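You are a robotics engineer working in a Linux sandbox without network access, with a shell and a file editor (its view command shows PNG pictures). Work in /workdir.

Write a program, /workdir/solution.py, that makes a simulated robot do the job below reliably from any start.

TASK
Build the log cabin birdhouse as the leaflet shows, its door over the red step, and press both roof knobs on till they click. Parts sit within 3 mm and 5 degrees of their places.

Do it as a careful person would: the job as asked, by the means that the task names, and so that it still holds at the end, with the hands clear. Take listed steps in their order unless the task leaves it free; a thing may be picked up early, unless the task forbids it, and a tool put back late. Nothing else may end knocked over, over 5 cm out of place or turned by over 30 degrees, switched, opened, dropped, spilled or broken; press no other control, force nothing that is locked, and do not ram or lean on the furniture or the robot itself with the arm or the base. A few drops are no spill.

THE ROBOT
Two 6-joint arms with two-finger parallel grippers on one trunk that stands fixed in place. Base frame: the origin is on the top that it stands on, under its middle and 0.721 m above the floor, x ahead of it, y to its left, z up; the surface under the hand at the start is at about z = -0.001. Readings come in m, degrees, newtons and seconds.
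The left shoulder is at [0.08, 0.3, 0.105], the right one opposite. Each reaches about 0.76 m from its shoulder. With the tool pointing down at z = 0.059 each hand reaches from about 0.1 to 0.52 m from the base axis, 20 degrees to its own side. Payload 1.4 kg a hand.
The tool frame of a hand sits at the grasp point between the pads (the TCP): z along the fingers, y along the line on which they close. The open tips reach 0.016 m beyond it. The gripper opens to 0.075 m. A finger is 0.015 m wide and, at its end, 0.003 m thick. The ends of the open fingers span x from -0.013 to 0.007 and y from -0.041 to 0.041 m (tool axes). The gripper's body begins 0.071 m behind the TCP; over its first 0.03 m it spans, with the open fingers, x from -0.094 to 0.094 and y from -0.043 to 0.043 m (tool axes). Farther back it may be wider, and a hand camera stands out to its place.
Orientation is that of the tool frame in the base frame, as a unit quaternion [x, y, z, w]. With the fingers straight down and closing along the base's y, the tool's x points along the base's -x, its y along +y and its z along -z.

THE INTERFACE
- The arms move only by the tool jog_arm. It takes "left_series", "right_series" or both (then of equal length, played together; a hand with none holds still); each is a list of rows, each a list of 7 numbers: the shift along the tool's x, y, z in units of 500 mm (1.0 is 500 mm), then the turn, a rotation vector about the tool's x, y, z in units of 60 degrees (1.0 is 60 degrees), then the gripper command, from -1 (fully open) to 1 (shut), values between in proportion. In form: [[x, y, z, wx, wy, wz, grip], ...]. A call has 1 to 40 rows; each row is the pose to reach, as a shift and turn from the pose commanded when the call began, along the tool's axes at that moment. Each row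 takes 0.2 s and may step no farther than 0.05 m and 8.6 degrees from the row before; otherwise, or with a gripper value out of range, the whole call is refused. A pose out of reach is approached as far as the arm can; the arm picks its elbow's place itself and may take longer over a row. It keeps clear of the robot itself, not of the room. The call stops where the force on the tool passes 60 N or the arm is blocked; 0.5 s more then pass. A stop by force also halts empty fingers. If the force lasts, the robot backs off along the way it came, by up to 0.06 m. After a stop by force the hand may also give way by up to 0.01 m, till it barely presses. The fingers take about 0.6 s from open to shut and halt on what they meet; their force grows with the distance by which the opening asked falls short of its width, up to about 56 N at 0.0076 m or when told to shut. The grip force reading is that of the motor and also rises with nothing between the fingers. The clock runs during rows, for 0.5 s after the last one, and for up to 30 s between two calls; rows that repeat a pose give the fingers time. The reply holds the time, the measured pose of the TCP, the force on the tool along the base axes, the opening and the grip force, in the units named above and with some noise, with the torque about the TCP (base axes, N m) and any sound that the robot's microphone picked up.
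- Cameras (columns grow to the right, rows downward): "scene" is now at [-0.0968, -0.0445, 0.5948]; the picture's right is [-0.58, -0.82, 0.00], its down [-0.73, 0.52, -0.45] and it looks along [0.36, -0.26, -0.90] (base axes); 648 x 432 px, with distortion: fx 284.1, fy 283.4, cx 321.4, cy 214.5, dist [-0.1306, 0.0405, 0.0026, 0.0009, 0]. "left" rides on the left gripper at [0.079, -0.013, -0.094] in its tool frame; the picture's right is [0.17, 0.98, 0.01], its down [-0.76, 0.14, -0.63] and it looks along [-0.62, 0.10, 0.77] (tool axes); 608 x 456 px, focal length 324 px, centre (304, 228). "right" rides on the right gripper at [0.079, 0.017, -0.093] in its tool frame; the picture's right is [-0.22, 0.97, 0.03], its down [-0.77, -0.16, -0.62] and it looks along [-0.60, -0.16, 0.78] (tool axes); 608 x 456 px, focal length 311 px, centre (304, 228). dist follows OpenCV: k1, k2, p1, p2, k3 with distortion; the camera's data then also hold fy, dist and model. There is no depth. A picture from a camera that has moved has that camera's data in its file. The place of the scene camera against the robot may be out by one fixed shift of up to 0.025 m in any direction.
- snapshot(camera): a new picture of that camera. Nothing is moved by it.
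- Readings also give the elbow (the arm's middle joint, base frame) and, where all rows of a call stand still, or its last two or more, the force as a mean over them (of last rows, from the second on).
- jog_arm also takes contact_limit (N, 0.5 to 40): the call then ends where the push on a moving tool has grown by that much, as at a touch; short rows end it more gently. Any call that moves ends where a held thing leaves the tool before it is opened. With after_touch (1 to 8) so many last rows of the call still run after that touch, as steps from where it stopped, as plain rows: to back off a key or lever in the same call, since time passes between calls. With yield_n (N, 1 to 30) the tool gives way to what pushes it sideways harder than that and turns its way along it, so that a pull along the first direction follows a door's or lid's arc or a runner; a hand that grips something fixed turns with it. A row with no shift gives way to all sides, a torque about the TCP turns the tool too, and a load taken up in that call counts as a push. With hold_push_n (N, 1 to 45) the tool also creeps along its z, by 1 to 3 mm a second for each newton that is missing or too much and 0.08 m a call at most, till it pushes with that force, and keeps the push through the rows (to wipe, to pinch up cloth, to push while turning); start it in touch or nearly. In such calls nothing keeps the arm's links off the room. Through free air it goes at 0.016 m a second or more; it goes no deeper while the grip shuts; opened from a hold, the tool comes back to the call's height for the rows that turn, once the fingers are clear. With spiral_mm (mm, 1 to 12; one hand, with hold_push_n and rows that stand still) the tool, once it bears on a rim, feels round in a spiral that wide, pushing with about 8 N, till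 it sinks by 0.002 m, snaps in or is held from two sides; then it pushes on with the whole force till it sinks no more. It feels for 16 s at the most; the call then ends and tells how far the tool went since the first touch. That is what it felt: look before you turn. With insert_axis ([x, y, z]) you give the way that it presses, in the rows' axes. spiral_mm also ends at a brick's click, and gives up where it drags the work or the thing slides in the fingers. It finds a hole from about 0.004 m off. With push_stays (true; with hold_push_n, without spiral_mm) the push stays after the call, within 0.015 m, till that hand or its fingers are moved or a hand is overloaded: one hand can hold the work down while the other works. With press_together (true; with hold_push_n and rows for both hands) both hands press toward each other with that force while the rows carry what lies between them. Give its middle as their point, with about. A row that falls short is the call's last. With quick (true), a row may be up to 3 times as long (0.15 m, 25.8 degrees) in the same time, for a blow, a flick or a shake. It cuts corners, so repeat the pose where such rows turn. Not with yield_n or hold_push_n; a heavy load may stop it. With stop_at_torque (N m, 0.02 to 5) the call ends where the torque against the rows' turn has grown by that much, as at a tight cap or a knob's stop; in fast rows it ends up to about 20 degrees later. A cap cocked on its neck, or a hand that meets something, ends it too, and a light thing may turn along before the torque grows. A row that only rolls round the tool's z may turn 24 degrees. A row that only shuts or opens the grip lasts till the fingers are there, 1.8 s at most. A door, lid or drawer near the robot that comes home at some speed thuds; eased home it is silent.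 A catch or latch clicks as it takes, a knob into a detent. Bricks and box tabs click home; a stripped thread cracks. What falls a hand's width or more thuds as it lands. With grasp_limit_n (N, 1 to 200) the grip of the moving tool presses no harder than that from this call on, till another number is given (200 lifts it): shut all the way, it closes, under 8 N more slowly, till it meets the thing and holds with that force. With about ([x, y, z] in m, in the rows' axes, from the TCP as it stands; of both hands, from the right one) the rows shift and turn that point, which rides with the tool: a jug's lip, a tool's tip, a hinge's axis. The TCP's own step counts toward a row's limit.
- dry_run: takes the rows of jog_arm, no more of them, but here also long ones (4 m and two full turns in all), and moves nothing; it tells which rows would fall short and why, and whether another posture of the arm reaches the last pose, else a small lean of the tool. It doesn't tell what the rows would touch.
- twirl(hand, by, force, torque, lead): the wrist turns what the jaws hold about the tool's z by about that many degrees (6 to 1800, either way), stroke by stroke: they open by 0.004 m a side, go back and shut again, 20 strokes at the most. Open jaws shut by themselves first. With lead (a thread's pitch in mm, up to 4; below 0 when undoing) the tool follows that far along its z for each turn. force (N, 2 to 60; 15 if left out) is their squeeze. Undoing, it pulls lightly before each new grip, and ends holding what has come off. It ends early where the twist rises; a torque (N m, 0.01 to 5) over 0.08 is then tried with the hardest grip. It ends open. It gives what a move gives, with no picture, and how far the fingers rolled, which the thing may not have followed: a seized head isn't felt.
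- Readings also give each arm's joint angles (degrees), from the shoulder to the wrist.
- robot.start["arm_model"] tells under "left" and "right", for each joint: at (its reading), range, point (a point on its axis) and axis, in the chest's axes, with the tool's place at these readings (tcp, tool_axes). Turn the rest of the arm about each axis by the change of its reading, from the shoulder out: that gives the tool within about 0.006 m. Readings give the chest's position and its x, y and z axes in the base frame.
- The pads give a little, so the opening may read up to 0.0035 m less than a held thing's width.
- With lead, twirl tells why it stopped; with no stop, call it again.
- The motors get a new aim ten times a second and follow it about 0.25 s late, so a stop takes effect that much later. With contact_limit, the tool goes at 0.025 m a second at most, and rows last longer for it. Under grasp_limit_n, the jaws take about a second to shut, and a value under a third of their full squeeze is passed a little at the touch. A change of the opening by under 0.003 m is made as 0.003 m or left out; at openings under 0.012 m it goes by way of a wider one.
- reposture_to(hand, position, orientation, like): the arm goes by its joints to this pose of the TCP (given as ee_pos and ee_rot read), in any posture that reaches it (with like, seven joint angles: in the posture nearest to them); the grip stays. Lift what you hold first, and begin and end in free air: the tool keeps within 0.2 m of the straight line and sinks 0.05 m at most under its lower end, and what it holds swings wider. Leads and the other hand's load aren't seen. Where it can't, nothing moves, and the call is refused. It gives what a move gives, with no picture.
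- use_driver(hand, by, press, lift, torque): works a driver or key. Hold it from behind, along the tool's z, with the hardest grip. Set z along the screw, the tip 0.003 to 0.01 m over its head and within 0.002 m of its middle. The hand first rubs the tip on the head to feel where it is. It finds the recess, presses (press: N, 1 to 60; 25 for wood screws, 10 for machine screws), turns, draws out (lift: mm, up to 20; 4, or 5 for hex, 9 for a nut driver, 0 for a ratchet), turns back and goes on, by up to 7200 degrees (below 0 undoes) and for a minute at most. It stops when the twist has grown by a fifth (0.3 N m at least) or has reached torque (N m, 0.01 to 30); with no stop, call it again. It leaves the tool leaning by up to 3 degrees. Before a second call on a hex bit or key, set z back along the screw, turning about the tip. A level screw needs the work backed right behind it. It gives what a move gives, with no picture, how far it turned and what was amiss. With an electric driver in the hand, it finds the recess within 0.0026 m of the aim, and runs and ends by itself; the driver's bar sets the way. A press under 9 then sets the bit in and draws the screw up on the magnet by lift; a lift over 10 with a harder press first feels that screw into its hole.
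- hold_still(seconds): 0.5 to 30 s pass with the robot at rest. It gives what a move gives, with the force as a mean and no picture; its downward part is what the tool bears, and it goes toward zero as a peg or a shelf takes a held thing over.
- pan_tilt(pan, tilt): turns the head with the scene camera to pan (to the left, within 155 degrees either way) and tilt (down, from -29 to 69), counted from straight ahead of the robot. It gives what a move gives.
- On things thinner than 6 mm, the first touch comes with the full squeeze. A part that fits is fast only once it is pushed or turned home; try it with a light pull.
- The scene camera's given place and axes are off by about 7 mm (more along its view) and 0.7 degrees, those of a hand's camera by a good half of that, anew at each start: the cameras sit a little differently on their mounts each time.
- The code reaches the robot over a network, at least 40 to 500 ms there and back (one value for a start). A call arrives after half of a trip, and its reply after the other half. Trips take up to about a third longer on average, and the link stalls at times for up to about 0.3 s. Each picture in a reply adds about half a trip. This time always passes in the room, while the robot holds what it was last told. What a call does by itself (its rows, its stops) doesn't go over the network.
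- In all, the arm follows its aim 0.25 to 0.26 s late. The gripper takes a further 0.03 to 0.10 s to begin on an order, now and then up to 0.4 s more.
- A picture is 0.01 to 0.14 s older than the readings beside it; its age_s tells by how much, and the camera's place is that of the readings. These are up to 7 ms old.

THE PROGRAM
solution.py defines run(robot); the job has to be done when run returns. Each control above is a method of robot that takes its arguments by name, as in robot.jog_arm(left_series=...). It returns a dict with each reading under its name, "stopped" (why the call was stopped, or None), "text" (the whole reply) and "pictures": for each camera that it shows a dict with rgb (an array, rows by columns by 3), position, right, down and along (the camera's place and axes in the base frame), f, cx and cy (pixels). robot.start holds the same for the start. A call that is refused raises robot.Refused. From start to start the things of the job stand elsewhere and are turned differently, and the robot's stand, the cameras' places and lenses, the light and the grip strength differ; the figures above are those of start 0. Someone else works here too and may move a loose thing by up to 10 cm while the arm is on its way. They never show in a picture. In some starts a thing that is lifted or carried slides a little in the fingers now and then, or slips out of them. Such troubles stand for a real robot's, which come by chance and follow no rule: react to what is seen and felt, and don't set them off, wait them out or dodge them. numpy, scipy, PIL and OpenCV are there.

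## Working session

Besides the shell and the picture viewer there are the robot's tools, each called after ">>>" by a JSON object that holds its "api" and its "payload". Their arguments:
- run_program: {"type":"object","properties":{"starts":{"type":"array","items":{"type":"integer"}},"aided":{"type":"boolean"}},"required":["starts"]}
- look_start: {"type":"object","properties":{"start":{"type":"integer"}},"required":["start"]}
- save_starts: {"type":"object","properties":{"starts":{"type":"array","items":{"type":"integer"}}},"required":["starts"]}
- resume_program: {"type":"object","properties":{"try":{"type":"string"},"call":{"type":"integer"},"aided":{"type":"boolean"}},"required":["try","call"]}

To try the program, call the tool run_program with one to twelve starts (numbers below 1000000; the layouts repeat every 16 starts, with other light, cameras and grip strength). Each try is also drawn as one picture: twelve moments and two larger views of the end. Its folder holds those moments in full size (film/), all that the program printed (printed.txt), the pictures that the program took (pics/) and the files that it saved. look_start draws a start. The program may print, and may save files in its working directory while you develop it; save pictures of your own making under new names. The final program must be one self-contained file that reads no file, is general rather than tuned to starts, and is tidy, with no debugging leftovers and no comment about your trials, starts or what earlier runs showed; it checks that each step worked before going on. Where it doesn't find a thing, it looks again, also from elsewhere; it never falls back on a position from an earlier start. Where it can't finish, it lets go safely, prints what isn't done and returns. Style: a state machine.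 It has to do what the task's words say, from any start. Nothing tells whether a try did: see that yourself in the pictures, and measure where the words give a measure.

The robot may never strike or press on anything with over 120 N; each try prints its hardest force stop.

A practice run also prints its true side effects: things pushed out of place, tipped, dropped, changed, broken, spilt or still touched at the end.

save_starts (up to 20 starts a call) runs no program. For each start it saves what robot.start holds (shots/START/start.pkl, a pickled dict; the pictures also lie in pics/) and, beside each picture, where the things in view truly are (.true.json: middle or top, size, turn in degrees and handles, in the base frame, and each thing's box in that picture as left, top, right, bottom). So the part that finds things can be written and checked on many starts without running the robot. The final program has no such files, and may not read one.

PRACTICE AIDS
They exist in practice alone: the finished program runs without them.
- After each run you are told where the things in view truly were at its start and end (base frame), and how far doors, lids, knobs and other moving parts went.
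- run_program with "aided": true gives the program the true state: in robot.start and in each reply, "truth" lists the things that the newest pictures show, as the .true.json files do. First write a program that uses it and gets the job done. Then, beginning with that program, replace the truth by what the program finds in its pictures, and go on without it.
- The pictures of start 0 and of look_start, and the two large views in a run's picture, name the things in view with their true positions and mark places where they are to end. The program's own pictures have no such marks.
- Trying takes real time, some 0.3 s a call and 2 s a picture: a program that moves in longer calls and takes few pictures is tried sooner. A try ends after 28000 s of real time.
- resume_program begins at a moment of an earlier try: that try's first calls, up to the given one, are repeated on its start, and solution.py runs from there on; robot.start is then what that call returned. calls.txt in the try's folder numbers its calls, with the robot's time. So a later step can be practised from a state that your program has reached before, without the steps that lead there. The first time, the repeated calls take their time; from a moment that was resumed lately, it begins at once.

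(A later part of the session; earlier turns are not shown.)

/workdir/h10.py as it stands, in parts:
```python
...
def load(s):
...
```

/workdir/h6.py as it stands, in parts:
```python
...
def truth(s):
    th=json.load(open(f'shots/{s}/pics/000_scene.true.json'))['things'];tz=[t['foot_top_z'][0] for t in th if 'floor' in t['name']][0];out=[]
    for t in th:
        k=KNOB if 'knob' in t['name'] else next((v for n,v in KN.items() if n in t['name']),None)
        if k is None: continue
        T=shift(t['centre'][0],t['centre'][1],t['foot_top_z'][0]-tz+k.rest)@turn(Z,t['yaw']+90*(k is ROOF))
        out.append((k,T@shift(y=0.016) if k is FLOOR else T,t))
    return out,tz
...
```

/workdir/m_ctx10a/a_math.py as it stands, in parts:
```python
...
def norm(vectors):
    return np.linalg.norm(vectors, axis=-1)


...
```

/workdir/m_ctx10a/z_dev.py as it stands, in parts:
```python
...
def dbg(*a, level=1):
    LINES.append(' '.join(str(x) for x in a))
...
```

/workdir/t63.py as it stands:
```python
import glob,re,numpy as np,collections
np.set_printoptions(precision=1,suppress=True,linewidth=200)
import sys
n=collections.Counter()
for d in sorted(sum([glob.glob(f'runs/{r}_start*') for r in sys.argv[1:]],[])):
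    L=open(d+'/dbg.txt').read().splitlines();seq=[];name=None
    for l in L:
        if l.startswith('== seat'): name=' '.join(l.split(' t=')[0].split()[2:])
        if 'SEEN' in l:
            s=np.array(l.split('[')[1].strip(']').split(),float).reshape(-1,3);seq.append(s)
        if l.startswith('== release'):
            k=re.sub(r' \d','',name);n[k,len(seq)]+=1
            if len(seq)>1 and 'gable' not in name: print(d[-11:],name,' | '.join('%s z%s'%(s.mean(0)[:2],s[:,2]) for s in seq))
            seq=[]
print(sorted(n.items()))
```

>>> {"api": "run_program", "payload": {"starts": [123,124,125,126,127,128,129,130,131,132,133,134], "aided": true}}

```text
start 123: the program ran to its end; ended at 926 s after 715 calls; force stops 0; side effects: none; picture: runs/028_start123/film.png
truly, at the start (base frame, m): birdhouse floor middle [0.376, -0.276, 0.011], turned 93.0 degrees; long log middle [0.414, -0.703, 0.014], turned 1.0 degrees; long log middle [0.4, -0.653, 0.014], turned -2.0 degrees; short log middle [0.436, -0.074, 0.014], turned -9.0 degrees; short log middle [0.407, -0.018, 0.014], turned 8.0 degrees; long log middle [0.397, -0.607, 0.014], turned 2.0 degrees; long log middle [0.409, -0.557, 0.014], turned 1.0 degrees; short log middle [0.434, 0.024, 0.014], turned 3.0 degrees; short log middle [0.419, 0.07, 0.014], turned 6.0 degrees; long log middle [0.413, -0.517, 0.014], turned -4.0 degrees; long log middle [0.394, -0.457, 0.014], turned 10.0 degrees; short log middle [0.426, 0.111, 0.014], turned 9.0 degrees; short log middle [0.437, 0.166, 0.014], turned -5.0 degrees; door gable middle [0.243, -0.015, 0.052], turned -98.0 degrees; plain gable middle [0.286, -0.016, 0.052], turned 81.0 degrees; birdhouse roof middle [0.188, -0.612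, 0.041], turned 176.0 degrees
truly, at the end (base frame, m): birdhouse floor middle [0.376, -0.276, 0.011], turned 93.0 degrees; long log middle [0.315, -0.278, 0.064], turned 92.0 degrees; short log middle [0.363, -0.334, 0.034], turned 3.0 degrees; short log middle [0.363, -0.334, 0.054], turned 2.0 degrees; long log middle [0.316, -0.278, 0.044], turned 92.0 degrees; short log middle [0.358, -0.218, 0.034], turned 3.0 degrees; short log middle [0.358, -0.218, 0.054], turned 2.0 degrees; long log middle [0.315, -0.279, 0.024], turned 92.0 degrees; short log middle [0.362, -0.334, 0.074], turned 2.0 degrees; short log middle [0.358, -0.218, 0.074], turned 2.0 degrees; plain gable middle [0.315, -0.278, 0.122], turned 92.0 degrees; birdhouse roof middle [0.359, -0.277, 0.119], turned -87.0 degrees; roof knob middle [0.315, -0.278, 0.169], turned 151.0 degrees; roof knob middle [0.405, -0.275, 0.169], turned 29.0 degrees; roof tray middle [0.318, -0.585, 0.005], turned 92.0 degrees
The birdhouse is built and both knobs have clicked.
final 17 worst long log 4 [1.1, -1.0, 0.5] 
placed 17 pictures 122 real 1377 cpu 118 sim 923.9

start 124: the program ran to its end; ended at 932 s after 659 calls; force stops 0; side effects: none; picture: runs/028_start124/film.png
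truly, at the start (base frame, m): birdhouse floor middle [0.322, -0.202, 0.01], turned 171.0 degrees; long log middle [0.393, -0.623, 0.013], turned -4.0 degrees; long log middle [0.398, -0.583, 0.013], turned -7.0 degrees; short log middle [0.417, -0.058, 0.013], turned -13.0 degrees; short log middle [0.413, -0.004, 0.013], turned 5.0 degrees; long log middle [0.384, -0.531, 0.013], turned -15.0 degrees; long log middle [0.397, -0.491, 0.013], turned -19.0 degrees; short log middle [0.418, 0.045, 0.013], turned -1.0 degrees; short log middle [0.423, 0.103, 0.013], turned -7.0 degrees; long log middle [0.404, -0.434, 0.013], turned 179.0 degrees; long log middle [0.406, -0.379, 0.013], turned -2.0 degrees; short log middle [0.427, 0.142, 0.013], turned -6.0 degrees; short log middle [0.427, 0.18, 0.013], turned -2.0 degrees; door gable middle [0.289, 0.032, 0.051], turned -96.0 degrees; plain gable middle [0.219, 0.051, 0.051], turned -102.0 degrees; birdhouse roof middle [0.121, -0.52, 0.04], turned 34.0 degrees
truly, at the end (base frame, m): birdhouse floor middle [0.322, -0.202, 0.01], turned 171.0 degrees; short log middle [0.262, -0.209, 0.033], turned 81.0 degrees; long log middle [0.313, -0.262, 0.043], turned -9.0 degrees; long log middle [0.326, -0.173, 0.023], turned -9.0 degrees; long log middle [0.326, -0.173, 0.043], turned 171.0 degrees; long log middle [0.313, -0.262, 0.023], turned -9.0 degrees; short log middle [0.262, -0.208, 0.073], turned -99.0 degrees; short log middle [0.377, -0.226, 0.073], turned 81.0 degrees; birdhouse roof middle [0.319, -0.218, 0.118], turned 171.0 degrees; roof knob middle [0.313, -0.262, 0.168], turned -152.0 degrees; roof knob middle [0.326, -0.173, 0.168], turned -177.0 degrees; roof tray middle [0.308, -0.496, 0.004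], turned 87.0 degrees
The birdhouse is built and both knobs have clicked.
final 17 worst short log 4 [-0.7, -0.8, 0.5] 
placed 17 pictures 119 real 1347 cpu 111 sim 929.6

start 125: the program ran to its end; ended at 1118 s after 783 calls; force stops 0; side effects: none; picture: runs/028_start125/film.png
truly, at the start (base frame, m): birdhouse floor middle [0.398, -0.323, 0.009], turned -12.0 degrees; long log middle [0.271, -0.775, 0.012], turned -13.0 degrees; long log middle [0.275, -0.738, 0.012], turned -13.0 degrees; short log middle [0.483, -0.179, 0.012], turned -2.0 degrees; short log middle [0.482, -0.125, 0.012], turned -8.0 degrees; long log middle [0.303, -0.689, 0.012], turned 158.0 degrees; long log middle [0.314, -0.643, 0.012], turned 160.0 degrees; short log middle [0.47, -0.083, 0.012], turned -9.0 degrees; short log middle [0.5, -0.036, 0.012], turned -4.0 degrees; long log middle [0.324, -0.602, 0.012], turned -25.0 degrees; long log middle [0.332, -0.551, 0.012], turned -33.0 degrees; short log middle [0.502, 0.028, 0.012], turned 159.0 degrees; short log middle [0.522, 0.075, 0.012], turned -11.0 degrees; door gable middle [0.361, -0.069, 0.05], turned -105.0 degrees; plain gable middle [0.286, -0.072, 0.05], turned -98.0 degrees; birdhouse roof middle [0.06, -0.601, 0.039], turned 157.0 degrees
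truly, at the end (base frame, m): birdhouse floor middle [0.398, -0.323, 0.009], turned -12.0 degrees; long log middle [0.41, -0.264, 0.062], turned 168.0 degrees; long log middle [0.392, -0.352, 0.062], turned -12.0 degrees; short log middle [0.344, -0.294, 0.032], turned 78.0 degrees; short log middle [0.458, -0.318, 0.032], turned 79.0 degrees; long log middle [0.409, -0.263, 0.042], turned 168.0 degrees; long log middle [0.392, -0.351, 0.042], turned 168.0 degrees; short log middle [0.457, -0.319, 0.052], turned 79.0 degrees; short log middle [0.457, -0.32, 0.072], turned 78.0 degrees; long log middle [0.41, -0.263, 0.022], turned -12.0 degrees; long log middle [0.392, -0.351, 0.022], turned -12.0 degrees; short log middle [0.344, -0.295, 0.052], turned -101.0 degrees; door gable middle [0.392, -0.352, 0.12], turned 168.0 degrees; birdhouse roof middle [0.4, -0.309, 0.117], turned -11.0 degrees; roof knob middle [0.409, -0.264, 0.167], turned -165.0 degrees; roof knob middle [0.392, -0.352, 0.167], turned 45.0 degrees
The birdhouse is built and both knobs have clicked.
final 17 worst roof [-1.0, -1.9, 0.0] 
placed 17 pictures 129 real 1577 cpu 136 sim 1115.6

start 126: the program ran to its end; ended at 1074 s after 711 calls; force stops 0; side effects: none; picture: runs/028_start126/film.png
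truly, at the start (base frame, m): birdhouse floor middle [0.329, -0.191, 0.004], turned 115.0 degrees; long log middle [0.542, -0.583, 0.007], turned 19.0 degrees; long log middle [0.521, -0.537, 0.007], turned 18.0 degrees; short log middle [0.407, 0.005, 0.007], turned 18.0 degrees; short log middle [0.391, 0.036, 0.007], turned 18.0 degrees; long log middle [0.506, -0.491, 0.007], turned -153.0 degrees; long log middle [0.49, -0.444, 0.007], turned 17.0 degrees; short log middle [0.37, 0.094, 0.007], turned 19.0 degrees; short log middle [0.363, 0.131, 0.007], turned 14.0 degrees; long log middle [0.479, -0.407, 0.007], turned 15.0 degrees; long log middle [0.449, -0.359, 0.007], turned 23.0 degrees; short log middle [0.322, 0.175, 0.007], turned 19.0 degrees; short log middle [0.337, 0.216, 0.007], turned 16.0 degrees; door gable middle [0.194, 0.013, 0.045], turned 102.0 degrees; plain gable middle [0.261, 0.038, 0.045], turned -75.0 degrees; birdhouse roof middle [0.324, -0.51, 0.036], turned -67.0 degrees
truly, at the end (base frame, m): birdhouse floor middle [0.329, -0.191, 0.004], turned 115.0 degrees; long log middle [0.275, -0.218, 0.056], turned -65.0 degrees; short log middle [0.34, -0.25, 0.027], turned 26.0 degrees; short log middle [0.29, -0.146, 0.027], turned 26.0 degrees; long log middle [0.275, -0.218, 0.037], turned 116.0 degrees; long log middle [0.356, -0.179, 0.037], turned -64.0 degrees; short log middle [0.291, -0.146, 0.046], turned 26.0 degrees; short log middle [0.341, -0.251, 0.046], turned 26.0 degrees; long log middle [0.355, -0.178, 0.017], turned -65.0 degrees; long log middle [0.274, -0.217, 0.017], turned -65.0 degrees; short log middle [0.341, -0.25, 0.066], turned 25.0 degrees; short log middle [0.291, -0.145, 0.066], turned 25.0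 degrees; plain gable middle [0.276, -0.217, 0.114], turned 115.0 degrees; birdhouse roof middle [0.316, -0.198, 0.112], turned -65.0 degrees; roof knob middle [0.357, -0.178, 0.161], turned 144.0 degrees; roof knob middle [0.276, -0.217, 0.161], turned 0.0 degrees
The birdhouse is built and both knobs have clicked.
final 17 worst plain gable [-1.2, -2.0, -0.5] 
placed 17 pictures 125 real 1606 cpu 113 sim 1071.9

start 127: the program ran to its end; ended at 824 s after 649 calls; force stops 0; side effects: none; picture: runs/028_start127/film.png
truly, at the start (base frame, m): birdhouse floor middle [0.272, -0.334, 0.004], turned 74.0 degrees; long log middle [0.214, -0.766, 0.007], turned -14.0 degrees; long log middle [0.229, -0.723, 0.007], turned 163.0 degrees; short log middle [0.361, -0.154, 0.007], turned -11.0 degrees; short log middle [0.363, -0.116, 0.007], turned -14.0 degrees; long log middle [0.233, -0.665, 0.007], turned -6.0 degrees; long log middle [0.257, -0.616, 0.007], turned 178.0 degrees; short log middle [0.368, -0.077, 0.007], turned -11.0 degrees; short log middle [0.391, -0.017, 0.007], turned -13.0 degrees; long log middle [0.254, -0.573, 0.007], turned -2.0 degrees; long log middle [0.263, -0.511, 0.007], turned -13.0 degrees; short log middle [0.397, 0.026, 0.007], turned -14.0 degrees; short log middle [0.409, 0.074, 0.007], turned 169.0 degrees; door gable middle [0.254, -0.05, 0.045], turned -99.0 degrees; plain gable middle [0.178, -0.048, 0.045], turned -101.0 degrees; birdhouse roof middle [0.002, -0.536, 0.034], turned 150.0 degrees
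truly, at the end (base frame, m): birdhouse floor middle [0.272, -0.334, 0.004], turned 74.0 degrees; long log middle [0.212, -0.317, 0.057], turned 74.0 degrees; long log middle [0.213, -0.317, 0.017], turned -106.0 degrees; short log middle [0.24, -0.385, 0.027], turned -16.0 degrees; short log middle [0.272, -0.273, 0.027], turned -16.0 degrees; long log middle [0.213, -0.316, 0.037], turned -106.0 degrees; short log middle [0.239, -0.385, 0.047], turned -16.0 degrees; short log middle [0.272, -0.274, 0.047], turned -16.0 degrees; short log middle [0.239, -0.386, 0.067], turned -16.0 degrees; short log middle [0.272, -0.275, 0.067], turned -16.0 degrees; plain gable middle [0.212, -0.318, 0.115], turned -106.0 degrees; birdhouse roof middle [0.254, -0.33, 0.112], turned -107.0 degrees; roof knob middle [0.299, -0.344, 0.162], turned 98.0 degrees; roof knob middle [0.212, -0.318, 0.162], turned -75.0 degrees; roof tray middle [0.162, -0.62, -0.002], turned 77.0 degrees
search: the arm fell short
The birdhouse is built and both knobs have clicked.
final 17 worst roof [-1.1, 2.4, 0.0] 
placed 17 pictures 117 real 1280 cpu 102 sim 822.8

start 128: the program ran to its end; ended at 850 s after 646 calls; force stops 0; side effects: none; picture: runs/028_start128/film.png
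truly, at the start (base frame, m): birdhouse floor middle [0.267, -0.264, 0.012], turned 87.0 degrees; long log middle [0.204, -0.695, 0.014], turned 171.0 degrees; long log middle [0.213, -0.651, 0.014], turned -2.0 degrees; short log middle [0.364, -0.127, 0.014], turned -9.0 degrees; short log middle [0.377, -0.072, 0.014], turned -2.0 degrees; long log middle [0.222, -0.61, 0.014], turned -6.0 degrees; long log middle [0.216, -0.547, 0.014], turned -9.0 degrees; short log middle [0.377, -0.031, 0.014], turned -7.0 degrees; short log middle [0.381, 0.031, 0.014], turned -9.0 degrees; long log middle [0.235, -0.505, 0.014], turned 176.0 degrees; long log middle [0.217, -0.459, 0.014], turned -11.0 degrees; short log middle [0.399, 0.067, 0.014], turned 167.0 degrees; short log middle [0.396, 0.114, 0.014], turned -7.0 degrees; door gable middle [0.261, -0.028, 0.053], turned -98.0 degrees; plain gable middle [0.185, -0.024, 0.053], turned -102.0 degrees; birdhouse roof middle [0.036, -0.574, 0.044], turned -99.0 degrees
truly, at the end (base frame, m): birdhouse floor middle [0.266, -0.264, 0.012], turned 87.0 degrees; long log middle [0.206, -0.261, 0.064], turned 87.0 degrees; short log middle [0.247, -0.321, 0.034], turned -4.0 degrees; short log middle [0.254, -0.205, 0.034], turned -4.0 degrees; long log middle [0.206, -0.26, 0.044], turned 87.0 degrees; long log middle [0.296, -0.266, 0.044], turned 87.0 degrees; short log middle [0.248, -0.321, 0.054], turned -3.0 degrees; short log middle [0.254, -0.205, 0.054], turned -3.0 degrees; long log middle [0.206, -0.26, 0.025], turned -94.0 degrees; long log middle [0.296, -0.266, 0.025], turned 86.0 degrees; short log middle [0.247, -0.322, 0.074], turned -3.0 degrees; short log middle [0.255, -0.205, 0.074], turned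 177.0 degrees; door gable middle [0.296, -0.266, 0.122], turned -94.0 degrees; plain gable middle [0.206, -0.261, 0.122], turned -94.0 degrees; birdhouse roof middle [0.25, -0.264, 0.12], turned -94.0 degrees; roof knob middle [0.296, -0.266, 0.169], turned -134.0 degrees
The birdhouse is built and both knobs have clicked.
final 16 worst short log 6 [0.3, -1.9, -0.5] 
placed 17 pictures 116 real 1249 cpu 110 sim 848.4

start 129: the program ran to its end; ended at 764 s after 609 calls; force stops 0; side effects: none; picture: runs/028_start129/film.png
truly, at the start (base frame, m): birdhouse floor middle [0.19, -0.484, 0.004], turned 130.0 degrees; long log middle [-0.084, -0.809, 0.006], turned -44.0 degrees; long log middle [-0.061, -0.776, 0.006], turned -46.0 degrees; short log middle [0.327, -0.346, 0.006], turned -35.0 degrees; short log middle [0.361, -0.309, 0.006], turned -47.0 degrees; long log middle [-0.037, -0.736, 0.006], turned -39.0 degrees; long log middle [-0.014, -0.678, 0.006], turned -32.0 degrees; short log middle [0.385, -0.244, 0.006], turned -48.0 degrees; short log middle [0.425, -0.225, 0.006], turned -43.0 degrees; long log middle [0.027, -0.659, 0.006], turned 146.0 degrees; long log middle [0.054, -0.613, 0.006], turned -32.0 degrees; short log middle [0.448, -0.19, 0.006], turned -48.0 degrees; short log middle [0.484, -0.141, 0.006], turned -38.0 degrees; door gable middle [0.262, -0.192, 0.045], turned -148.0 degrees; plain gable middle [0.215, -0.157, 0.045], turned -134.0 degrees; birdhouse roof middle [-0.201, -0.598, 0.035], turned 156.0 degrees
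truly, at the end (base frame, m): birdhouse floor middle [0.19, -0.484, 0.004], turned 130.0 degrees; short log middle [0.14, -0.45, 0.026], turned -140.0 degrees; long log middle [0.144, -0.524, 0.036], turned -50.0 degrees; long log middle [0.143, -0.524, 0.017], turned 130.0 degrees; birdhouse roof middle [0.177, -0.495, 0.112], turned 130.0 degrees; roof knob middle [0.212, -0.465, 0.161], turned 10.0 degrees; roof knob middle [0.143, -0.524, 0.161], turned -165.0 degrees; gable tray middle [0.347, -0.189, -0.003], turned 48.0 degrees; roof tray middle [-0.091, -0.662, -0.003], turned 53.0 degrees
The birdhouse is built and both knobs have clicked.
final 16 worst long log 4 [-1.1, -0.1, -0.5] 
placed 17 pictures 108 real 1155 cpu 96 sim 762.1

start 130: the program ran to its end; ended at 938 s after 687 calls; force stops 0; side effects: none; picture: runs/028_start130/film.png
truly, at the start (base frame, m): birdhouse floor middle [0.359, -0.253, 0.01], turned 97.0 degrees; long log middle [0.328, -0.7, 0.013], turned -173.0 degrees; long log middle [0.312, -0.652, 0.013], turned -2.0 degrees; short log middle [0.396, -0.081, 0.013], turned -14.0 degrees; short log middle [0.397, -0.04, 0.013], turned -9.0 degrees; long log middle [0.315, -0.605, 0.013], turned 5.0 degrees; long log middle [0.33, -0.554, 0.013], turned -1.0 degrees; short log middle [0.41, 0.005, 0.013], turned -14.0 degrees; short log middle [0.393, 0.054, 0.013], turned -8.0 degrees; long log middle [0.312, -0.508, 0.013], turned 176.0 degrees; long log middle [0.323, -0.452, 0.013], turned -10.0 degrees; short log middle [0.414, 0.105, 0.013], turned 5.0 degrees; short log middle [0.425, 0.143, 0.013], turned 1.0 degrees; door gable middle [0.267, -0.013, 0.051], turned -93.0 degrees;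 plain gable middle [0.204, -0.003, 0.051], turned -86.0 degrees; birdhouse roof middle [0.058, -0.623, 0.039], turned 172.0 degrees
truly, at the end (base frame, m): birdhouse floor middle [0.359, -0.253, 0.01], turned 97.0 degrees; long log middle [0.3, -0.259, 0.062], turned -83.0 degrees; long log middle [0.299, -0.259, 0.043], turned 97.0 degrees; short log middle [0.351, -0.312, 0.033], turned 7.0 degrees; short log middle [0.338, -0.197, 0.033], turned 6.0 degrees; short log middle [0.351, -0.311, 0.053], turned 6.0 degrees; short log middle [0.337, -0.196, 0.053], turned 6.0 degrees; long log middle [0.299, -0.26, 0.023], turned -83.0 degrees; short log middle [0.351, -0.312, 0.072], turned 7.0 degrees; short log middle [0.337, -0.197, 0.072], turned 7.0 degrees; plain gable middle [0.299, -0.26, 0.12], turned -83.0 degrees; birdhouse roof middle [0.344, -0.255, 0.118], turned -84.0 degrees; roof knob middle [0.299, -0.26, 0.167], turned -115.0 degrees; roof knob middle [0.389, -0.25, 0.167], turned 140.0 degrees; roof tray middle [0.238, -0.576, 0.003], turned 89.0 degrees; birdhouse leaflet middle [-0.15, -0.28, 0.13], turned 70.0 degrees
The birdhouse is built and both knobs have clicked.
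final 17 worst long log 6 [1.2, -1.7, -0.5] 
placed 17 pictures 122 real 1382 cpu 116 sim 935.9

start 131: the program ran to its end; ended at 988 s after 778 calls; force stops 0; side effects: none; picture: runs/028_start131/film.png
truly, at the start (base frame, m): birdhouse floor middle [0.334, -0.283, 0.012], turned 83.0 degrees; long log middle [0.355, -0.756, 0.015], turned -8.0 degrees; long log middle [0.359, -0.704, 0.015], turned -3.0 degrees; short log middle [0.433, -0.134, 0.015], turned -7.0 degrees; short log middle [0.437, -0.072, 0.015], turned -3.0 degrees; long log middle [0.373, -0.638, 0.015], turned -13.0 degrees; long log middle [0.373, -0.602, 0.015], turned 168.0 degrees; short log middle [0.448, -0.021, 0.015], turned 3.0 degrees; short log middle [0.444, 0.021, 0.015], turned -1.0 degrees; long log middle [0.386, -0.551, 0.015], turned -13.0 degrees; long log middle [0.375, -0.511, 0.015], turned -11.0 degrees; short log middle [0.428, 0.07, 0.015], turned 8.0 degrees; short log middle [0.426, 0.133, 0.015], turned -1.0 degrees; door gable middle [0.322, -0.062, 0.053], turned -107.0 degrees; plain gable middle [0.242, -0.059, 0.053], turned -89.0 degrees; birdhouse roof middle [0.173, -0.679, 0.042], turned 81.0 degrees
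truly, at the end (base frame, m): birdhouse floor middle [0.335, -0.283, 0.012], turned 83.0 degrees; long log middle [0.274, -0.274, 0.065], turned 82.0 degrees; short log middle [0.312, -0.338, 0.035], turned -7.0 degrees; short log middle [0.311, -0.338, 0.055], turned -7.0 degrees; long log middle [0.275, -0.275, 0.045], turned 83.0 degrees; short log middle [0.327, -0.223, 0.035], turned -7.0 degrees; short log middle [0.326, -0.223, 0.055], turned -8.0 degrees; long log middle [0.274, -0.275, 0.025], turned 83.0 degrees; short log middle [0.311, -0.338, 0.075], turned -8.0 degrees; short log middle [0.327, -0.223, 0.075], turned -8.0 degrees; plain gable middle [0.274, -0.274, 0.122], turned -98.0 degrees; birdhouse roof middle [0.319, -0.28, 0.12], turned 82.0 degrees; roof knob middle [0.274, -0.274, 0.17], turned -64.0 degrees; roof knob middle [0.363, -0.287, 0.17], turned 166.0 degrees; roof tray middle [0.287, -0.609, 0.006], turned 79.0 degrees; birdhouse leaflet middle [-0.14, -0.302, 0.132], turned 85.0 degrees
seat: the short log doesn't go in
The birdhouse is built and both knobs have clicked.
final 17 worst plain gable [1.5, 0.6, -0.5] 
placed 17 pictures 132 real 1508 cpu 108 sim 985.9

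start 132: the program ran to its end; ended at 877 s after 715 calls; force stops 0; side effects: none; picture: runs/028_start132/film.png
truly, at the start (base frame, m): birdhouse floor middle [0.25, -0.458, 0.009], turned -29.0 degrees; long log middle [0.059, -0.859, 0.012], turned -28.0 degrees; long log middle [0.096, -0.808, 0.012], turned -29.0 degrees; short log middle [0.382, -0.352, 0.012], turned -37.0 degrees; short log middle [0.418, -0.317, 0.012], turned -31.0 degrees; long log middle [0.12, -0.765, 0.012], turned -28.0 degrees; long log middle [0.126, -0.717, 0.012], turned -19.0 degrees; short log middle [0.429, -0.26, 0.012], turned -46.0 degrees; short log middle [0.471, -0.224, 0.012], turned -30.0 degrees; long log middle [0.146, -0.664, 0.012], turned -23.0 degrees; long log middle [0.192, -0.628, 0.012], turned -26.0 degrees; short log middle [0.509, -0.195, 0.012], turned -27.0 degrees; short log middle [0.524, -0.14, 0.012], turned -34.0 degrees; door gable middle [0.324, -0.208, 0.05], turned -140.0 degrees; plain gable middle [0.262, -0.174, 0.05], turned 48.0 degrees; birdhouse roof middle [-0.114, -0.617, 0.038], turned -19.0 degrees
truly, at the end (base frame, m): birdhouse floor middle [0.25, -0.458, 0.009], turned -29.0 degrees; short log middle [0.208, -0.417, 0.032], turned -119.0 degrees; short log middle [0.31, -0.472, 0.032], turned -119.0 degrees; long log middle [0.281, -0.405, 0.042], turned -29.0 degrees; short log middle [0.31, -0.473, 0.052], turned -119.0 degrees; long log middle [0.28, -0.405, 0.022], turned -29.0 degrees; short log middle [0.309, -0.473, 0.071], turned -120.0 degrees; birdhouse roof middle [0.259, -0.444, 0.117], turned -29.0 degrees; roof knob middle [0.237, -0.484, 0.166], turned -41.0 degrees; roof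 knob middle [0.281, -0.406, 0.166], turned 111.0 degrees; roof tray middle [0.052, -0.699, 0.002], turned 61.0 degrees; gable tray middle [0.389, -0.205, 0.002], turned 54.0 degrees
set_down: stopped in row 6 (right hand): the held thing left the tool; the commanded pose is now the measured one
The birdhouse is built and both knobs have clicked.
final 17 worst long log 6 [2.8, -0.0, -0.5] 
placed 17 pictures 126 real 1378 cpu 149 sim 875.1

start 133: the program ran to its end; ended at 922 s after 754 calls; force stops 0; side effects: none; picture: runs/028_start133/film.png
truly, at the start (base frame, m): birdhouse floor middle [0.357, -0.211, 0.009], turned 89.0 degrees; long log middle [0.448, -0.628, 0.012], turned 11.0 degrees; long log middle [0.442, -0.565, 0.012], turned 7.0 degrees; short log middle [0.408, -0.021, 0.012], turned 6.0 degrees; short log middle [0.397, 0.027, 0.012], turned -3.0 degrees; long log middle [0.428, -0.523, 0.012], turned 12.0 degrees; long log middle [0.419, -0.475, 0.012], turned 19.0 degrees; short log middle [0.394, 0.069, 0.012], turned -3.0 degrees; short log middle [0.396, 0.125, 0.012], turned 6.0 degrees; long log middle [0.395, -0.434, 0.012], turned 20.0 degrees; long log middle [0.388, -0.382, 0.012], turned -166.0 degrees; short log middle [0.402, 0.175, 0.012], turned 7.0 degrees; short log middle [0.406, 0.224, 0.012], turned -177.0 degrees; door gable middle [0.292, 0.062, 0.05], turned -97.0 degrees; plain gable middle [0.223, 0.049, 0.05], turned -99.0 degrees; birdhouse roof middle [0.256, -0.612, 0.039], turned 98.0 degrees
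truly, at the end (base frame, m): birdhouse floor middle [0.357, -0.211, 0.009], turned 89.0 degrees; long log middle [0.296, -0.21, 0.062], turned 89.0 degrees; short log middle [0.34, -0.269, 0.032], turned -1.0 degrees; short log middle [0.342, -0.153, 0.032], turned -1.0 degrees; long log middle [0.297, -0.21, 0.042], turned 89.0 degrees; short log middle [0.34, -0.269, 0.052], turned -2.0 degrees; short log middle [0.343, -0.153, 0.052], turned -1.0 degrees; long log middle [0.296, -0.21, 0.022], turned 89.0 degrees; short log middle [0.342, -0.153, 0.072], turned -1.0 degrees; short log middle [0.339, -0.27, 0.072], turned 179.0 degrees; plain gable middle [0.296, -0.211, 0.12], turned -91.0 degrees; birdhouse roof middle [0.34, -0.212, 0.117], turned 89.0 degrees; roof knob middle [0.296, -0.211, 0.167], turned -155.0 degrees; roof knob middle [0.386, -0.212, 0.167], turned -46.0 degrees; roof tray middle [0.333, -0.515, 0.003], turned 101.0 degrees; birdhouse leaflet middle [-0.142, -0.295, 0.129], turned 102.0 degrees
The birdhouse is built and both knobs have clicked.
final 17 worst short log 5 [-1.3, 1.0, 0.5] 
placed 17 pictures 124 real 1358 cpu 111 sim 920.4

start 134: the program ran to its end; ended at 886 s after 726 calls; force stops 0; side effects: none; picture: runs/028_start134/film.png
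truly, at the start (base frame, m): birdhouse floor middle [0.272, -0.216, 0.011], turned 105.0 degrees; long log middle [0.384, -0.647, 0.014], turned -8.0 degrees; long log middle [0.395, -0.595, 0.014], turned -2.0 degrees; short log middle [0.358, -0.046, 0.014], turned 6.0 degrees; short log middle [0.355, 0.006, 0.014], turned 179.0 degrees; long log middle [0.384, -0.555, 0.014], turned -3.0 degrees; long log middle [0.396, -0.519, 0.014], turned -5.0 degrees; short log middle [0.372, 0.062, 0.014], turned 12.0 degrees; short log middle [0.355, 0.12, 0.014], turned 2.0 degrees; long log middle [0.405, -0.471, 0.014], turned 1.0 degrees; long log middle [0.378, -0.427, 0.014], turned 3.0 degrees; short log middle [0.354, 0.158, 0.014], turned 5.0 degrees; short log middle [0.334, 0.196, 0.014], turned 0.0 degrees; door gable middle [0.176, 0.009, 0.052], turned -92.0 degrees; plain gable middle [0.25, 0.026, 0.052], turned -86.0 degrees; birdhouse roof middle [0.151, -0.547, 0.04], turned 12.0 degrees
truly, at the end (base frame, m): birdhouse floor middle [0.272, -0.216, 0.011], turned 105.0 degrees; long log middle [0.215, -0.232, 0.063], turned 104.0 degrees; short log middle [0.271, -0.276, 0.034], turned 14.0 degrees; short log middle [0.243, -0.164, 0.034], turned -166.0 degrees; long log middle [0.214, -0.231, 0.044], turned 104.0 degrees; short log middle [0.272, -0.276, 0.054], turned 15.0 degrees; short log middle [0.243, -0.164, 0.054], turned 15.0 degrees; long log middle [0.213, -0.232, 0.024], turned 105.0 degrees; long log middle [0.3, -0.209, 0.024], turned 105.0 degrees; short log middle [0.244, -0.164, 0.073], turned 15.0 degrees; short log middle [0.273, -0.277, 0.073], turned 15.0 degrees; plain gable middle [0.215, -0.232, 0.121], turned -76.0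 degrees; birdhouse roof middle [0.257, -0.22, 0.119], turned 105.0 degrees; roof knob middle [0.215, -0.232, 0.168], turned 1.0 degrees; roof knob middle [0.302, -0.209, 0.168], turned -77.0 degrees; roof tray middle [0.305, -0.531, 0.004], turned 88.0 degrees
The birdhouse is built and both knobs have clicked.
final 17 worst short log 6 [-0.5, -2.4, -0.5] 
placed 17 pictures 123 real 1333 cpu 104 sim 884.3
```

```bash
cd /workdir; cat t71.py | head -40; grep -n "def dev_truth" -A32 m/z_dev.py
```

```text
import glob,sys,re,numpy as np
np.set_printoptions(precision=1,suppress=True,linewidth=200,sign=' ')
E=[]
for d in sorted(sum((glob.glob('runs/'+g) for g in sys.argv[1:]),[])):
    L=open(d+'/dbg.txt').read().splitlines()
    w=[l for l in L if 'WALL' in l];f=[l for l in L if l.startswith('FINAL')]
    if not f or not any('== inspect' in l for l in L): continue
    w=np.array(eval(w[-1].split('WALL')[1]))[-3:];f=eval(f[0][6:])
    t=np.array([f[k][:3] for k in('roof','knob 1','knob 2','door gable','plain gable') if k in f])
    k=max(f,key=lambda k:np.linalg.norm(f[k][:3]))
    i=[j for j,l in enumerate(L) if '== choose knob 1' in l][0]
    tr=[l for l in L[:i] if 'TRUTH' in l][-1];tr=np.array([v[:3] for v in eval(tr.split('TRUTH')[1]).values()])
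    print(d[5:],'est',w.mean(0)[:2],'roofz',w[0,2],'true',t.mean(0)[:2],'before knobs',tr.mean(0)[:2],k,f[k],round(np.linalg.norm(f[k][:3]),1));E.append(np.r_[w.mean(0)[:2],t.mean(0)[:2]])
E=np.array(E);print('true sd',E[:,2:].std(0),E[:,2:].mean(0),'diff',(E[:,:2]-E[:,2:]).std(0),(E[:,:2]-E[:,2:]).mean(0))
10:def dev_truth(b, acc=None):
11-    if not TRUTH: return
12-    for _, _, tr in TRUTHS[-6:]:
13-        for t in (tr['things'] if isinstance(tr, dict) else tr):
14-            if 'floor' in t['name']: TFLOOR[:] = [shift(t['centre'][0], t['centre'][1], t['foot_top_z'][0]) @ turn(Z, t['yaw']) @ shift(y=0.016)]
15-    out = {} if acc is None else acc
16-    for t in (TRUTH[0]['things'] if isinstance(TRUTH[0], dict) else TRUTH[0]) if TFLOOR else ():
17-        p = transform(inverse(TFLOOR[0]), np.array(t['centre']))
18-        for s in b.slots:
19-            n = s.nominal[:3, 3] + [0, 0, 0.048 if s.kind is GABLE else s.kind.height / 2 - s.kind.rest]
20-            if s.part and s.kind.name in t['name'] and 'tray' not in t['name'] and ('knob' in t['name']) == (s.kind is KNOB) and np.abs(p - n).max() < 0.009:
21-                out[s.name] = ((p - n) * 1000).round(1).tolist() + ['WRONG'] * (s.kind is GABLE and ('door' in t['name']) != s.door)
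22-    dbg('   TRUTH', {k: out[k] for k in [s.name for s in b.slots if s.name in out][-3:]})
23-    return out
24-def dbg(*a, level=1):
25-    LINES.append(' '.join(str(x) for x in a))
26-def name_of(b):
27-    if not hasattr(b, 'kind'): return 'body'
28-    return b.kind.name + '@%d,%d' % tuple(b.position()[:2] * 1000)
29-def trace_fit(view, body, shape, pose, cov, fit, screens):
30-    ch = to_twist(inverse(pose) @ fit.pose) * U
31-    dbg('     fit', getattr(view, 'no', '?'), name_of(body), 'n=%d sc=%.2f m=%.2f' % (fit.count, fit.score, fit.match), ch, 'sd', np.sqrt(np.diag(cov)) * U)
32-    o0 = Outline(view.picture, shape, pose, screens)
33-    TRACE.append(dict(no=getattr(view, 'no', None), name=name_of(body), prior=o0.pixels.astype(np.float16), pose=fit.pose, cam=view.camera.pose(), score=fit.score,
34-                      px=view.picture.project(transform(fit.pose, fit.outline.points)).astype(np.float32), w=fit.weights.astype(np.float16) if fit.count else np.zeros(len(fit.outline))))
35-_vi = View.__init__
36-def _view_init(self, data, *a, **k):
37-    _vi(self, data, *a, **k); self.no = len(PICS)
38-    PICS.append(dict({k: v for k, v in data.items() if k != 'rgb'}, png=cv2.imencode('.jpg', data['rgb'][:, :, ::-1], [cv2.IMWRITE_JPEG_QUALITY, 97, cv2.IMWRITE_JPEG_SAMPLING_FACTOR, cv2.IMWRITE_JPEG_SAMPLING_FACTOR_444])[1], cam=self.camera.pose()))
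39-View.__init__ = _view_init
40-class Counted:
41-    def __init__(self, robot): self.__dict__['r'] = robot
42-    def __getattr__(self, n):
```

```bash
cd /workdir; for s in 132 127 134; do echo "--- $s"; grep -E "WALL|TRUE|ERRORS" runs/028_start$s/dbg.txt | tail -16 | cut -c1-260; done
```

```text
--- 132
   WALL [[0.3, -0.2], [0.7, -0.5], [0.1, 0.0]]
   WALL [[1.0, -0.5], [0.6, 0.4], [0.6, -0.5]]
   WALL [[0.2, 0.4], [0.2, -0.4], [-0.3, 0.6]]
   WALL [[-0.7, 0.3], [-0.6, 0.8], [-0.2, 0.5]]
   WALL [[-0.2, 0.7], [-0.1, 0.8], [0.6, 0.0]]
   WALL [[1.3, -0.0], [1.5, 0.1], [1.0, 0.0]]
   WALL [[0.9, 0.1], [0.2, 0.2], [0.5, -0.4]]
   WALL [[-0.1, 0.1], [0.3, -1.5], [-0.2, -0.6]]
   WALL [[-1.4, -0.9], [-1.9, -0.3], [-0.6, 0.1]]
   WALL [[-0.8, -0.4], [0.7, 0.1], [0.2, -0.8]]
   WALL [[0.9, -0.3], [0.2, -0.7], [0.0, -1.3]]
   WALL [[0.2, -0.8], [0.2, -0.6], [1.0, -1.0]]
   WALL [[-2.3, -0.7, -0.0], [-1.7, -1.9, -0.2], [-0.6, -1.3, -0.0], [0.5, -0.7, 0.1], [-0.3, -1.2, -0.1], [-0.7, -2.2, 0.3], [0.7, -2.0, 0.2]]
   WALL [[-2.3, 0.2, -0.0], [-1.6, -0.9, -0.2], [-0.6, -0.4, -0.0], [0.5, 0.1, 0.1], [-0.3, -0.1, -0.0], [-0.5, -1.3, 0.2], [0.8, -1.0, 0.2]]
   WALL [[-2.2, 0.4, -0.0], [-1.5, -0.7, -0.2], [-0.5, -0.3, -0.0], [0.6, 0.2, 0.1], [-0.2, 0.1, -0.1], [-0.4, -1.1, 0.2], [0.6, -0.8, 0.2]]
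   ERRORS [0.2 1.2 1.  0.2 0.1 0.1]
--- 127
   WALL [[0.4, 0.1], [-0.2, -0.3], [-0.5, 0.1]]
   WALL [[0.2, -0.0], [0.2, 0.4], [0.5, 0.2]]
   WALL [[0.7, 0.5], [1.0, 0.4], [0.7, 0.2]]
   WALL [[-0.0, 0.3], [0.1, 0.6], [-0.1, 0.2]]
   WALL [[0.0, 0.0], [-0.2, -0.3], [0.1, -0.4]]
   WALL [[0.3, 0.6], [0.8, 0.6], [0.3, 1.1]]
   WALL [[0.8, 0.9], [0.3, 1.4], [0.6, 0.6]]
   WALL [[-0.5, 0.8], [0.1, -0.2], [-1.2, -0.0]]
   WALL [[-0.9, -0.1], [-1.8, 0.0], [-1.5, 0.1]]
   WALL [[-0.5, 0.0], [-0.3, 0.2], [-0.2, 0.0]]
   WALL [[-0.5, 0.2], [-0.1, -0.1], [-1.1, -0.2]]
   WALL [[-0.3, -0.5], [-0.5, -0.6], [-1.0, -0.7]]
   WALL [[-2.6, 0.8, -0.1], [-2.3, -0.3, 0.0], [-2.1, 0.0, -0.1], [-1.5, 0.1, -0.0], [-1.0, 0.2, -0.2], [-1.1, -0.1, 0.4], [-1.3, -0.2, 0.2]]
   WALL [[-2.6, 0.9, -0.1], [-2.2, -0.1, 0.0], [-2.0, 0.1, -0.1], [-1.5, 0.2, -0.0], [-0.9, 0.4, -0.2], [-1.1, 0.1, 0.4], [-1.4, -0.2, 0.2]]
   WALL [[-2.7, 1.4, -0.1], [-2.3, 0.2, 0.0], [-2.2, 0.5, -0.1], [-1.4, 0.5, -0.0], [-1.1, 1.0, -0.2], [-0.9, 0.2, 0.5], [-1.3, -0.2, -0.1]]
   ERRORS [1.4 1.1 1.4 0.2 0.2 0.1]
--- 134
   WALL [[0.8, 0.0], [0.4, -0.1], [-0.4, 0.3]]
   WALL [[0.2, -1.1], [-0.3, 0.1], [0.2, -0.4]]
   WALL [[0.1, -0.3], [0.4, -0.7], [-0.3, -0.1]]
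   WALL [[-0.2, 0.2], [-0.5, 1.1], [-0.4, 0.2]]
   WALL [[-0.5, 0.2], [-0.7, -0.2], [0.4, 0.2]]
   WALL [[0.3, -0.7], [1.5, -0.2], [0.7, 0.1]]
   WALL [[-0.0, 0.0], [-0.7, 0.3], [-0.7, -0.2]]
   WALL [[-2.6, -0.2], [-2.9, -1.5], [-2.7, -1.0]]
   WALL [[-3.0, -1.8], [-3.0, -1.4], [-3.2, -0.7]]
   WALL [[-1.0, -1.5], [-1.1, -0.7], [-0.6, -0.8]]
   WALL [[-1.3, -0.8], [-0.6, -0.8], [-1.2, -2.0]]
   WALL [[-0.5, -1.2], [-1.9, -2.1], [-1.1, -1.2]]
   WALL [[-3.4, -0.5, -0.2], [-3.4, -2.0, -0.0], [-1.9, -1.5, 0.1], [-1.2, -0.8, -0.0], [-0.6, -0.4, -0.2], [-2.0, -1.4, 0.3], [-0.8, -0.7, 0.3]]
   WALL [[-3.6, -0.1, -0.2], [-3.6, -1.9, -0.0], [-2.1, -1.3, 0.1], [-1.2, -0.5, -0.1], [-1.0, -0.2, -0.2], [-1.7, -0.5, 0.4], [-1.0, -0.5, 0.3]]
   WALL [[-3.7, 0.0, -0.2], [-3.6, -2.0, -0.0], [-2.2, -1.3, 0.1], [-1.2, -0.6, -0.0], [-1.0, -0.1, -0.2], [-1.4, -1.2, 0.2], [-0.9, -0.8, 0.1]]
   ERRORS [1.1 1.8 1.2 0.1 0.2 0. ]
```

```bash
cd /workdir; for s in 132 127 134 126; do echo "--- $s"; grep -E "^FINAL" runs/028_start$s/dbg.txt | sed 's/ log /_/g; s/long/L/g; s/short/S/g' | tr -d "'" | cut -c1-700; done; python t71.py '028_*' | cut -c1-200; python - <<'E'
import pickle
t=pickle.load(open('runs/028_start132/truth.pkl','rb'))
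print(type(t),len(t)); x=t[-1]; print(type(x), len(x)); tr=x[2]; tr=tr['things'] if isinstance(tr,dict) else tr; print(tr[0]); print(tr[1])
E
```

```text
--- 132
FINAL {L_5: [1.2, -0.0, -0.5], S_1: [1.4, -0.5, 0.5], S_2: [1.3, 0.8, 0.5], L_3: [1.2, -0.0, 0.5], L_4: [1.4, 0.4, 0.5], S_4: [1.7, -0.0, 0.5], S_3: [1.8, 0.9, 0.5], L_2: [0.5, -0.1, 0.5], L_1: [1.2, -0.0, 0.5], S_5: [0.9, 0.4, -0.5], S_6: [0.9, -0.5, -0.5], door gable: [1.2, -0.0, -0.5], plain gable: [1.9, -0.5, -0.5], roof: [1.1, 0.6, 0.0], knob 1: [1.2, -0.0, -0.5], L_6: [2.8, -0.0, -0.5], knob 2: [1.9, -0.5, -0.5]}
--- 127
FINAL {L_6: [-0.2, 1.4, 0.5], L_2: [0.1, 0.4, 0.5], S_1: [0.2, 0.7, 0.5], S_2: [0.6, 0.8, 0.5], L_5: [-1.2, 0.6, 0.5], L_4: [1.0, 0.7, 0.5], S_3: [-0.1, 1.7, 0.5], S_4: [-0.3, 0.5, 0.5], L_3: [-0.2, 0.8, 0.5], L_1: [-0.2, 0.8, 0.5], S_5: [-1.1, 1.4, 0.5], S_6: [-1.3, 0.3, 0.5], door gable: [-2.2, 0.3, 0.5], plain gable: [-1.2, 1.1, 0.5], roof: [-1.1, 2.4, 0.0], knob 1: [-2.2, 0.3, 0.5], knob 2: [-1.2, 1.1, 0.5]}
--- 134
FINAL {L_6: [-0.7, -1.8, -0.5], L_5: [-1.0, -1.8, -0.5], S_1: [0.3, 0.5, 0.5], S_2: [-0.3, -1.4, 0.5], L_4: [0.5, -1.1, 0.5], L_3: [-0.7, -0.8, 0.5], S_3: [0.0, -0.5, 0.5], S_4: [-0.3, -1.4, 0.5], L_2: [-0.2, 0.1, 0.5], L_1: [-0.5, 0.1, 0.5], S_6: [-0.5, -2.4, -0.5], S_5: [-1.2, -1.2, -0.5], door gable: [-1.0, -1.8, -0.5], plain gable: [-0.7, -1.8, -0.5], roof: [0.0, -0.5, 0.0], knob 2: [-0.7, -1.8, -0.5], knob 1: [-1.0, -1.8, -0.5]}
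--- 126
FINAL {L_6: [-1.6, -0.6, -0.5], L_5: [-1.0, -1.4, -0.5], S_1: [-0.1, -1.0, 0.5], S_2: [-0.7, 0.3, 0.5], L_4: [-1.6, -0.6, 0.5], L_3: [-0.5, -0.5, 0.5], S_4: [-1.2, -0.6, -0.5], S_3: [-1.4, -1.5, -0.5], L_1: [0.8, -0.1, 0.5], L_2: [-0.3, -0.2, 0.5], S_5: [-0.5, -1.9, -0.5], S_6: [-0.3, -1.0, -0.5], door gable: [-0.1, -1.9, -0.5], plain gable: [-1.2, -2.0, -0.5], roof: [-0.9, -1.3, 0.0], knob 1: [-0.1, -1.9, -0.5], knob 2: [-1.2, -2.0, -0.5]}
028_start123 est [ 0.6  0.4] roofz -0.2 true [ 0.3  0.2] before knobs [ 0.2  0.7] long log 4 [1.1, -1.0, 0.5] 1.6
028_start124 est [ 0.7 -0.2] roofz -0.2 true [ 0.1 -0.2] before knobs [ 0.2 -0.1] short log 4 [-0.7, -0.8, 0.5] 1.2
028_start125 est [-0.8 -0.8] roofz -0.4 true [-0.7 -1. ] before knobs [-1.4 -1.3] roof [-1.0, -1.9, 0.0] 2.1
028_start126 est [ 0.2 -1.6] roofz -0.2 true [-0.7 -1.8] before knobs [-0.4 -1.1] plain gable [-1.2, -2.0, -0.5] 2.4
028_start127 est [-1.1  0.3] roofz -0.2 true [-1.6  1. ] before knobs [-1.3  0.6] roof [-1.1, 2.4, 0.0] 2.6
028_start128 est [-0.3 -0.1] roofz -0.2 true [-0.4 -0.8] before knobs [-0.5 -0.3] short log 6 [0.3, -1.9, -0.5] 2.0
028_start129 est [ 1.  -0.4] roofz -0.2 true [-0.   0.4] before knobs [-0.   0.5] long log 4 [-1.1, -0.1, -0.5] 1.2
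028_start130 est [-0.5 -0.4] roofz -0.2 true [-0.2 -0.9] before knobs [-0.1 -0.2] long log 6 [1.2, -1.7, -0.5] 2.1
028_start131 est [ 0.9 -0.1] roofz -0.2 true [ 0.6  0.6] before knobs [ 0.6  0.5] plain gable [1.5, 0.6, -0.5] 1.7
028_start132 est [-0.  -0.6] roofz -0.1 true [ 1.5 -0.1] before knobs [ 1.6 -0.3] long log 6 [2.8, -0.0, -0.5] 2.8
028_start133 est [-0.3  0.4] roofz -0.3 true [-0.9  0.2] before knobs [-1.   0.3] short log 5 [-1.3, 1.0, 0.5] 1.7
028_start134 est [-1.1 -0.7] roofz -0.2 true [-0.7 -1.5] before knobs [-0.9 -1.3] short log 6 [-0.5, -2.4, -0.5] 2.5
true sd [ 0.8  0.8] [-0.2 -0.3] diff [ 0.7  0.5] [ 0.2  0. ]
<class 'list'> 125
<class 'tuple'> 3
{'name': 'birdhouse floor', 'centre': [0.25, -0.458, 0.009], 'size': [0.19, 0.192, 0.026], 'yaw': -29.0, 'tilt': 0, 'foot_top_z': [-0.004, 0.022]}
{'name': 'long log', 'centre': [0.282, -0.406, 0.061], 'size': [0.17, 0.02, 0.02], 'yaw': 151.0, 'tilt': 0, 'foot_top_z': [0.052, 0.071]}
```

```bash
cd /workdir; grep -n -B7 -A6 "SETBACK" runs/028_start127/dbg.txt | grep -v " fit " | cut -c1-200; echo; grep -n -B8 -A3 "SETBACK" runs/028_start132/dbg.txt | cut -c1-200; echo; python - <<'E'
import glob,re,numpy as np
for d in sorted(glob.glob('runs/028_*')):
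    v=[np.linalg.norm(np.array(l.split('[')[1].rstrip(']\n').split(),float)[:2]) for l in open(d+'/dbg.txt') if l.startswith('   moved')]
    print(d[-3:],len(v),np.round(sorted(v)[-4:],1))
E
python t63.py 028 2>&1 | tail -25 | cut -c1-200
```

```text
703-   WALL [[0.3, 0.6], [0.8, 0.6], [0.3, 1.1]]
704-   TRUTH {'long log 5': [-0.2, 0.8, 0.5], 'long log 6': [1.0, 0.7, 0.5], 'short log 5': [-0.1, 1.7, 0.5]}
705-== choose short log 6 t=508 call 401
706-== search short log 6 t=508 call 401
707-   hint [384.5  69.   15.7]
708-   late [-0.6  0.4 -1.3  4.1 -0.3 -0.5] [52.  47.6 33.  80.  90.   4. ]
709-   SHORT [-0.4  1.2 -2.5  4.3 -0.2 -0.1]
710:!! SETBACK the arm fell short
711-== recover short log 6 t=516 call 405
712-== choose short log 6 t=518 call 407
713-== search short log 6 t=518 call 407
714-   hint [373.5  21.3  14.9]
715-   late [-0.1 -0.  -0.7  3.3  0.2  0. ] [48.6 41.9 42.9 81.  89.4  3.6]

651-     settle [-0.1  0.7 -2.2] [-0.2  0.5  0.  -0.2  0.3 -0.2]
652-   at pick [-0.4 -1.1  2.   0.6 -0.4  0.6]
653-   width 0.0192
654-== carry long log 6 t=448 call 375
655-     fit 69 long log@406,-300 n=137 sc=0.67 m=0.38 [-0.8 -1.7 -4.5 -0.1 -3.4  2.3] sd [1.9 0.6 2.  1.5 1.8 0.6]
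656-     fit 69 short log@513,-190 n=136 sc=0.83 m=0.70 [ 0.7 -0.9  0.8 -0.5 -0.1  0.2] sd [1.1 0.9 1.2 0.6 0.3 0.3]
657-== set_down long log 6 t=456 call 378
658-   SAID stopped in row 6 (right hand): the held thing left the tool; the commanded pose is now the measured one []
659:!! SETBACK stopped in row 6 (right hand): the held thing left the tool; the commanded pose is now the measured one
660-== recover long log 6 t=458 call 379
661-== find_fallen long log 6 t=460 call 381
662-   forget long log@421,-312

123 19 [ 0.3  0.4  1.8 30.5]
124 18 [0.4 0.4 0.6 0.7]
125 20 [2.6 2.7 6.1 8.5]
126 18 [1.  1.2 1.9 2.4]
127 18 [0.8 3.  4.2 6.2]
128 18 [0.3 0.3 0.4 0.5]
129 17 [0.2 0.3 0.9 0.9]
130 18 [0.4 0.4 0.4 0.4]
131 19 [0.7 0.8 1.5 2.8]
132 19 [0.3 0.4 0.6 1.3]
133 19 [0.3 0.6 0.9 1. ]
134 19 [0.2 0.3 0.3 0.5]
28_start123 short log 2 [-1.5 -1.6] z[4.3 4. ] | [ 0.1 -0.1] z[-0.3 -0.7]
28_start123 short log 4 [-0.9 -0.5] z[3.  2.3] | [0.7 0.2] z[-0.5  0.1]
28_start124 long log 1 [-0.2 -2.2] z[4.9 4.9] | [-0.5  0.3] z[0.3 0.3]
28_start124 short log 1 [0.6 1.8] z[5.2 5.2] | [ 0.1 -0.2] z[1.4 1.3]
28_start125 long log 6 [ 2.3 -1.1] z[3.9 5.1] | [0. 0.] z[-0.2  0.4]
28_start126 long log 1 [-0.4 -1.9] z[4.7 4.8] | [0.6 0.6] z[0.2 0.3]
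28_start126 long log 5 [-0.9 -2.3] z[4.  3.4] | [-0.5  0.5] z[-0.2 -0.5]
28_start127 short log 5 [-1.8  1.3] z[5.4 5.6] | [ 0.6 -0.8] z[0.6 0.5]
28_start128 long log 4 [0.3 2.3] z[4.2 4.5] | [-0.1 -0.5] z[ 0.3 -0. ]
28_start130 short log 1 [-1.   0.7] z[5.4 4.8] | [0.7 0. ] z[1.1 0.7]
28_start130 long log 6 [-0.1  1.4] z[4.1 3.7] | [0.4 0.2] z[-0.1 -0.1]
28_start131 short log 3 [ 2.2 -0.7] z[1.7 2.9] | [ 0.6 -0.7] z[1.9 5.3] | [-0.4  1.4] z[5.6 6.4] | [0.4 0.7] z[1.  1.2]
28_start131 short log 4 [-2.1 -0.9] z[5.  4.9] | [-0.2 -0.5] z[-0.3 -0.4]
28_start131 long log 5 [0.3 1.9] z[4.2 3.8] | [-0.3 -0.3] z[0.5 0.1]
28_start131 knob 1 [-1.8 -0.3] z[10.3] | [ 0.4 -0.3] z[0.9]
28_start132 long log 1 [-1.8  0.2] z[5.2 5.9] | [ 0.4 -0.3] z[0.4 1. ]
28_start132 long log 5 [-1.6  0.1] z[4.7 5.1] | [ 1.2 -0.6] z[0.2 0.7]
28_start132 short log 5 [-0.7 -0.2] z[4.9 4.9] | [ 0.5 -0.5] z[1.1 1.7]
28_start132 short log 6 [-1.6 -1.1] z[4.4 5. ] | [ 0.6 -0.2] z[-0.   0.3]
28_start133 long log 5 [0.5 1.1] z[3.9 3.6] | [-0.1 -0. ] z[0.4 0.6]
28_start133 long log 6 [0.1 1.6] z[4.2 3.3] | [-0.9 -0.7] z[-0.  -0.4]
28_start134 long log 1 [0.5 2.2] z[4.7 4.9] | [-0.4 -0.8] z[0.4 0.7]
[(('door gable', 1), 10), (('door gable', 2), 2), (('knob', 1), 23), (('knob', 2), 1), (('long log', 1), 60), (('long log', 2), 12), (('plain gable', 1), 11), (('plain gable', 3), 1), (('roof', 1), 12
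```

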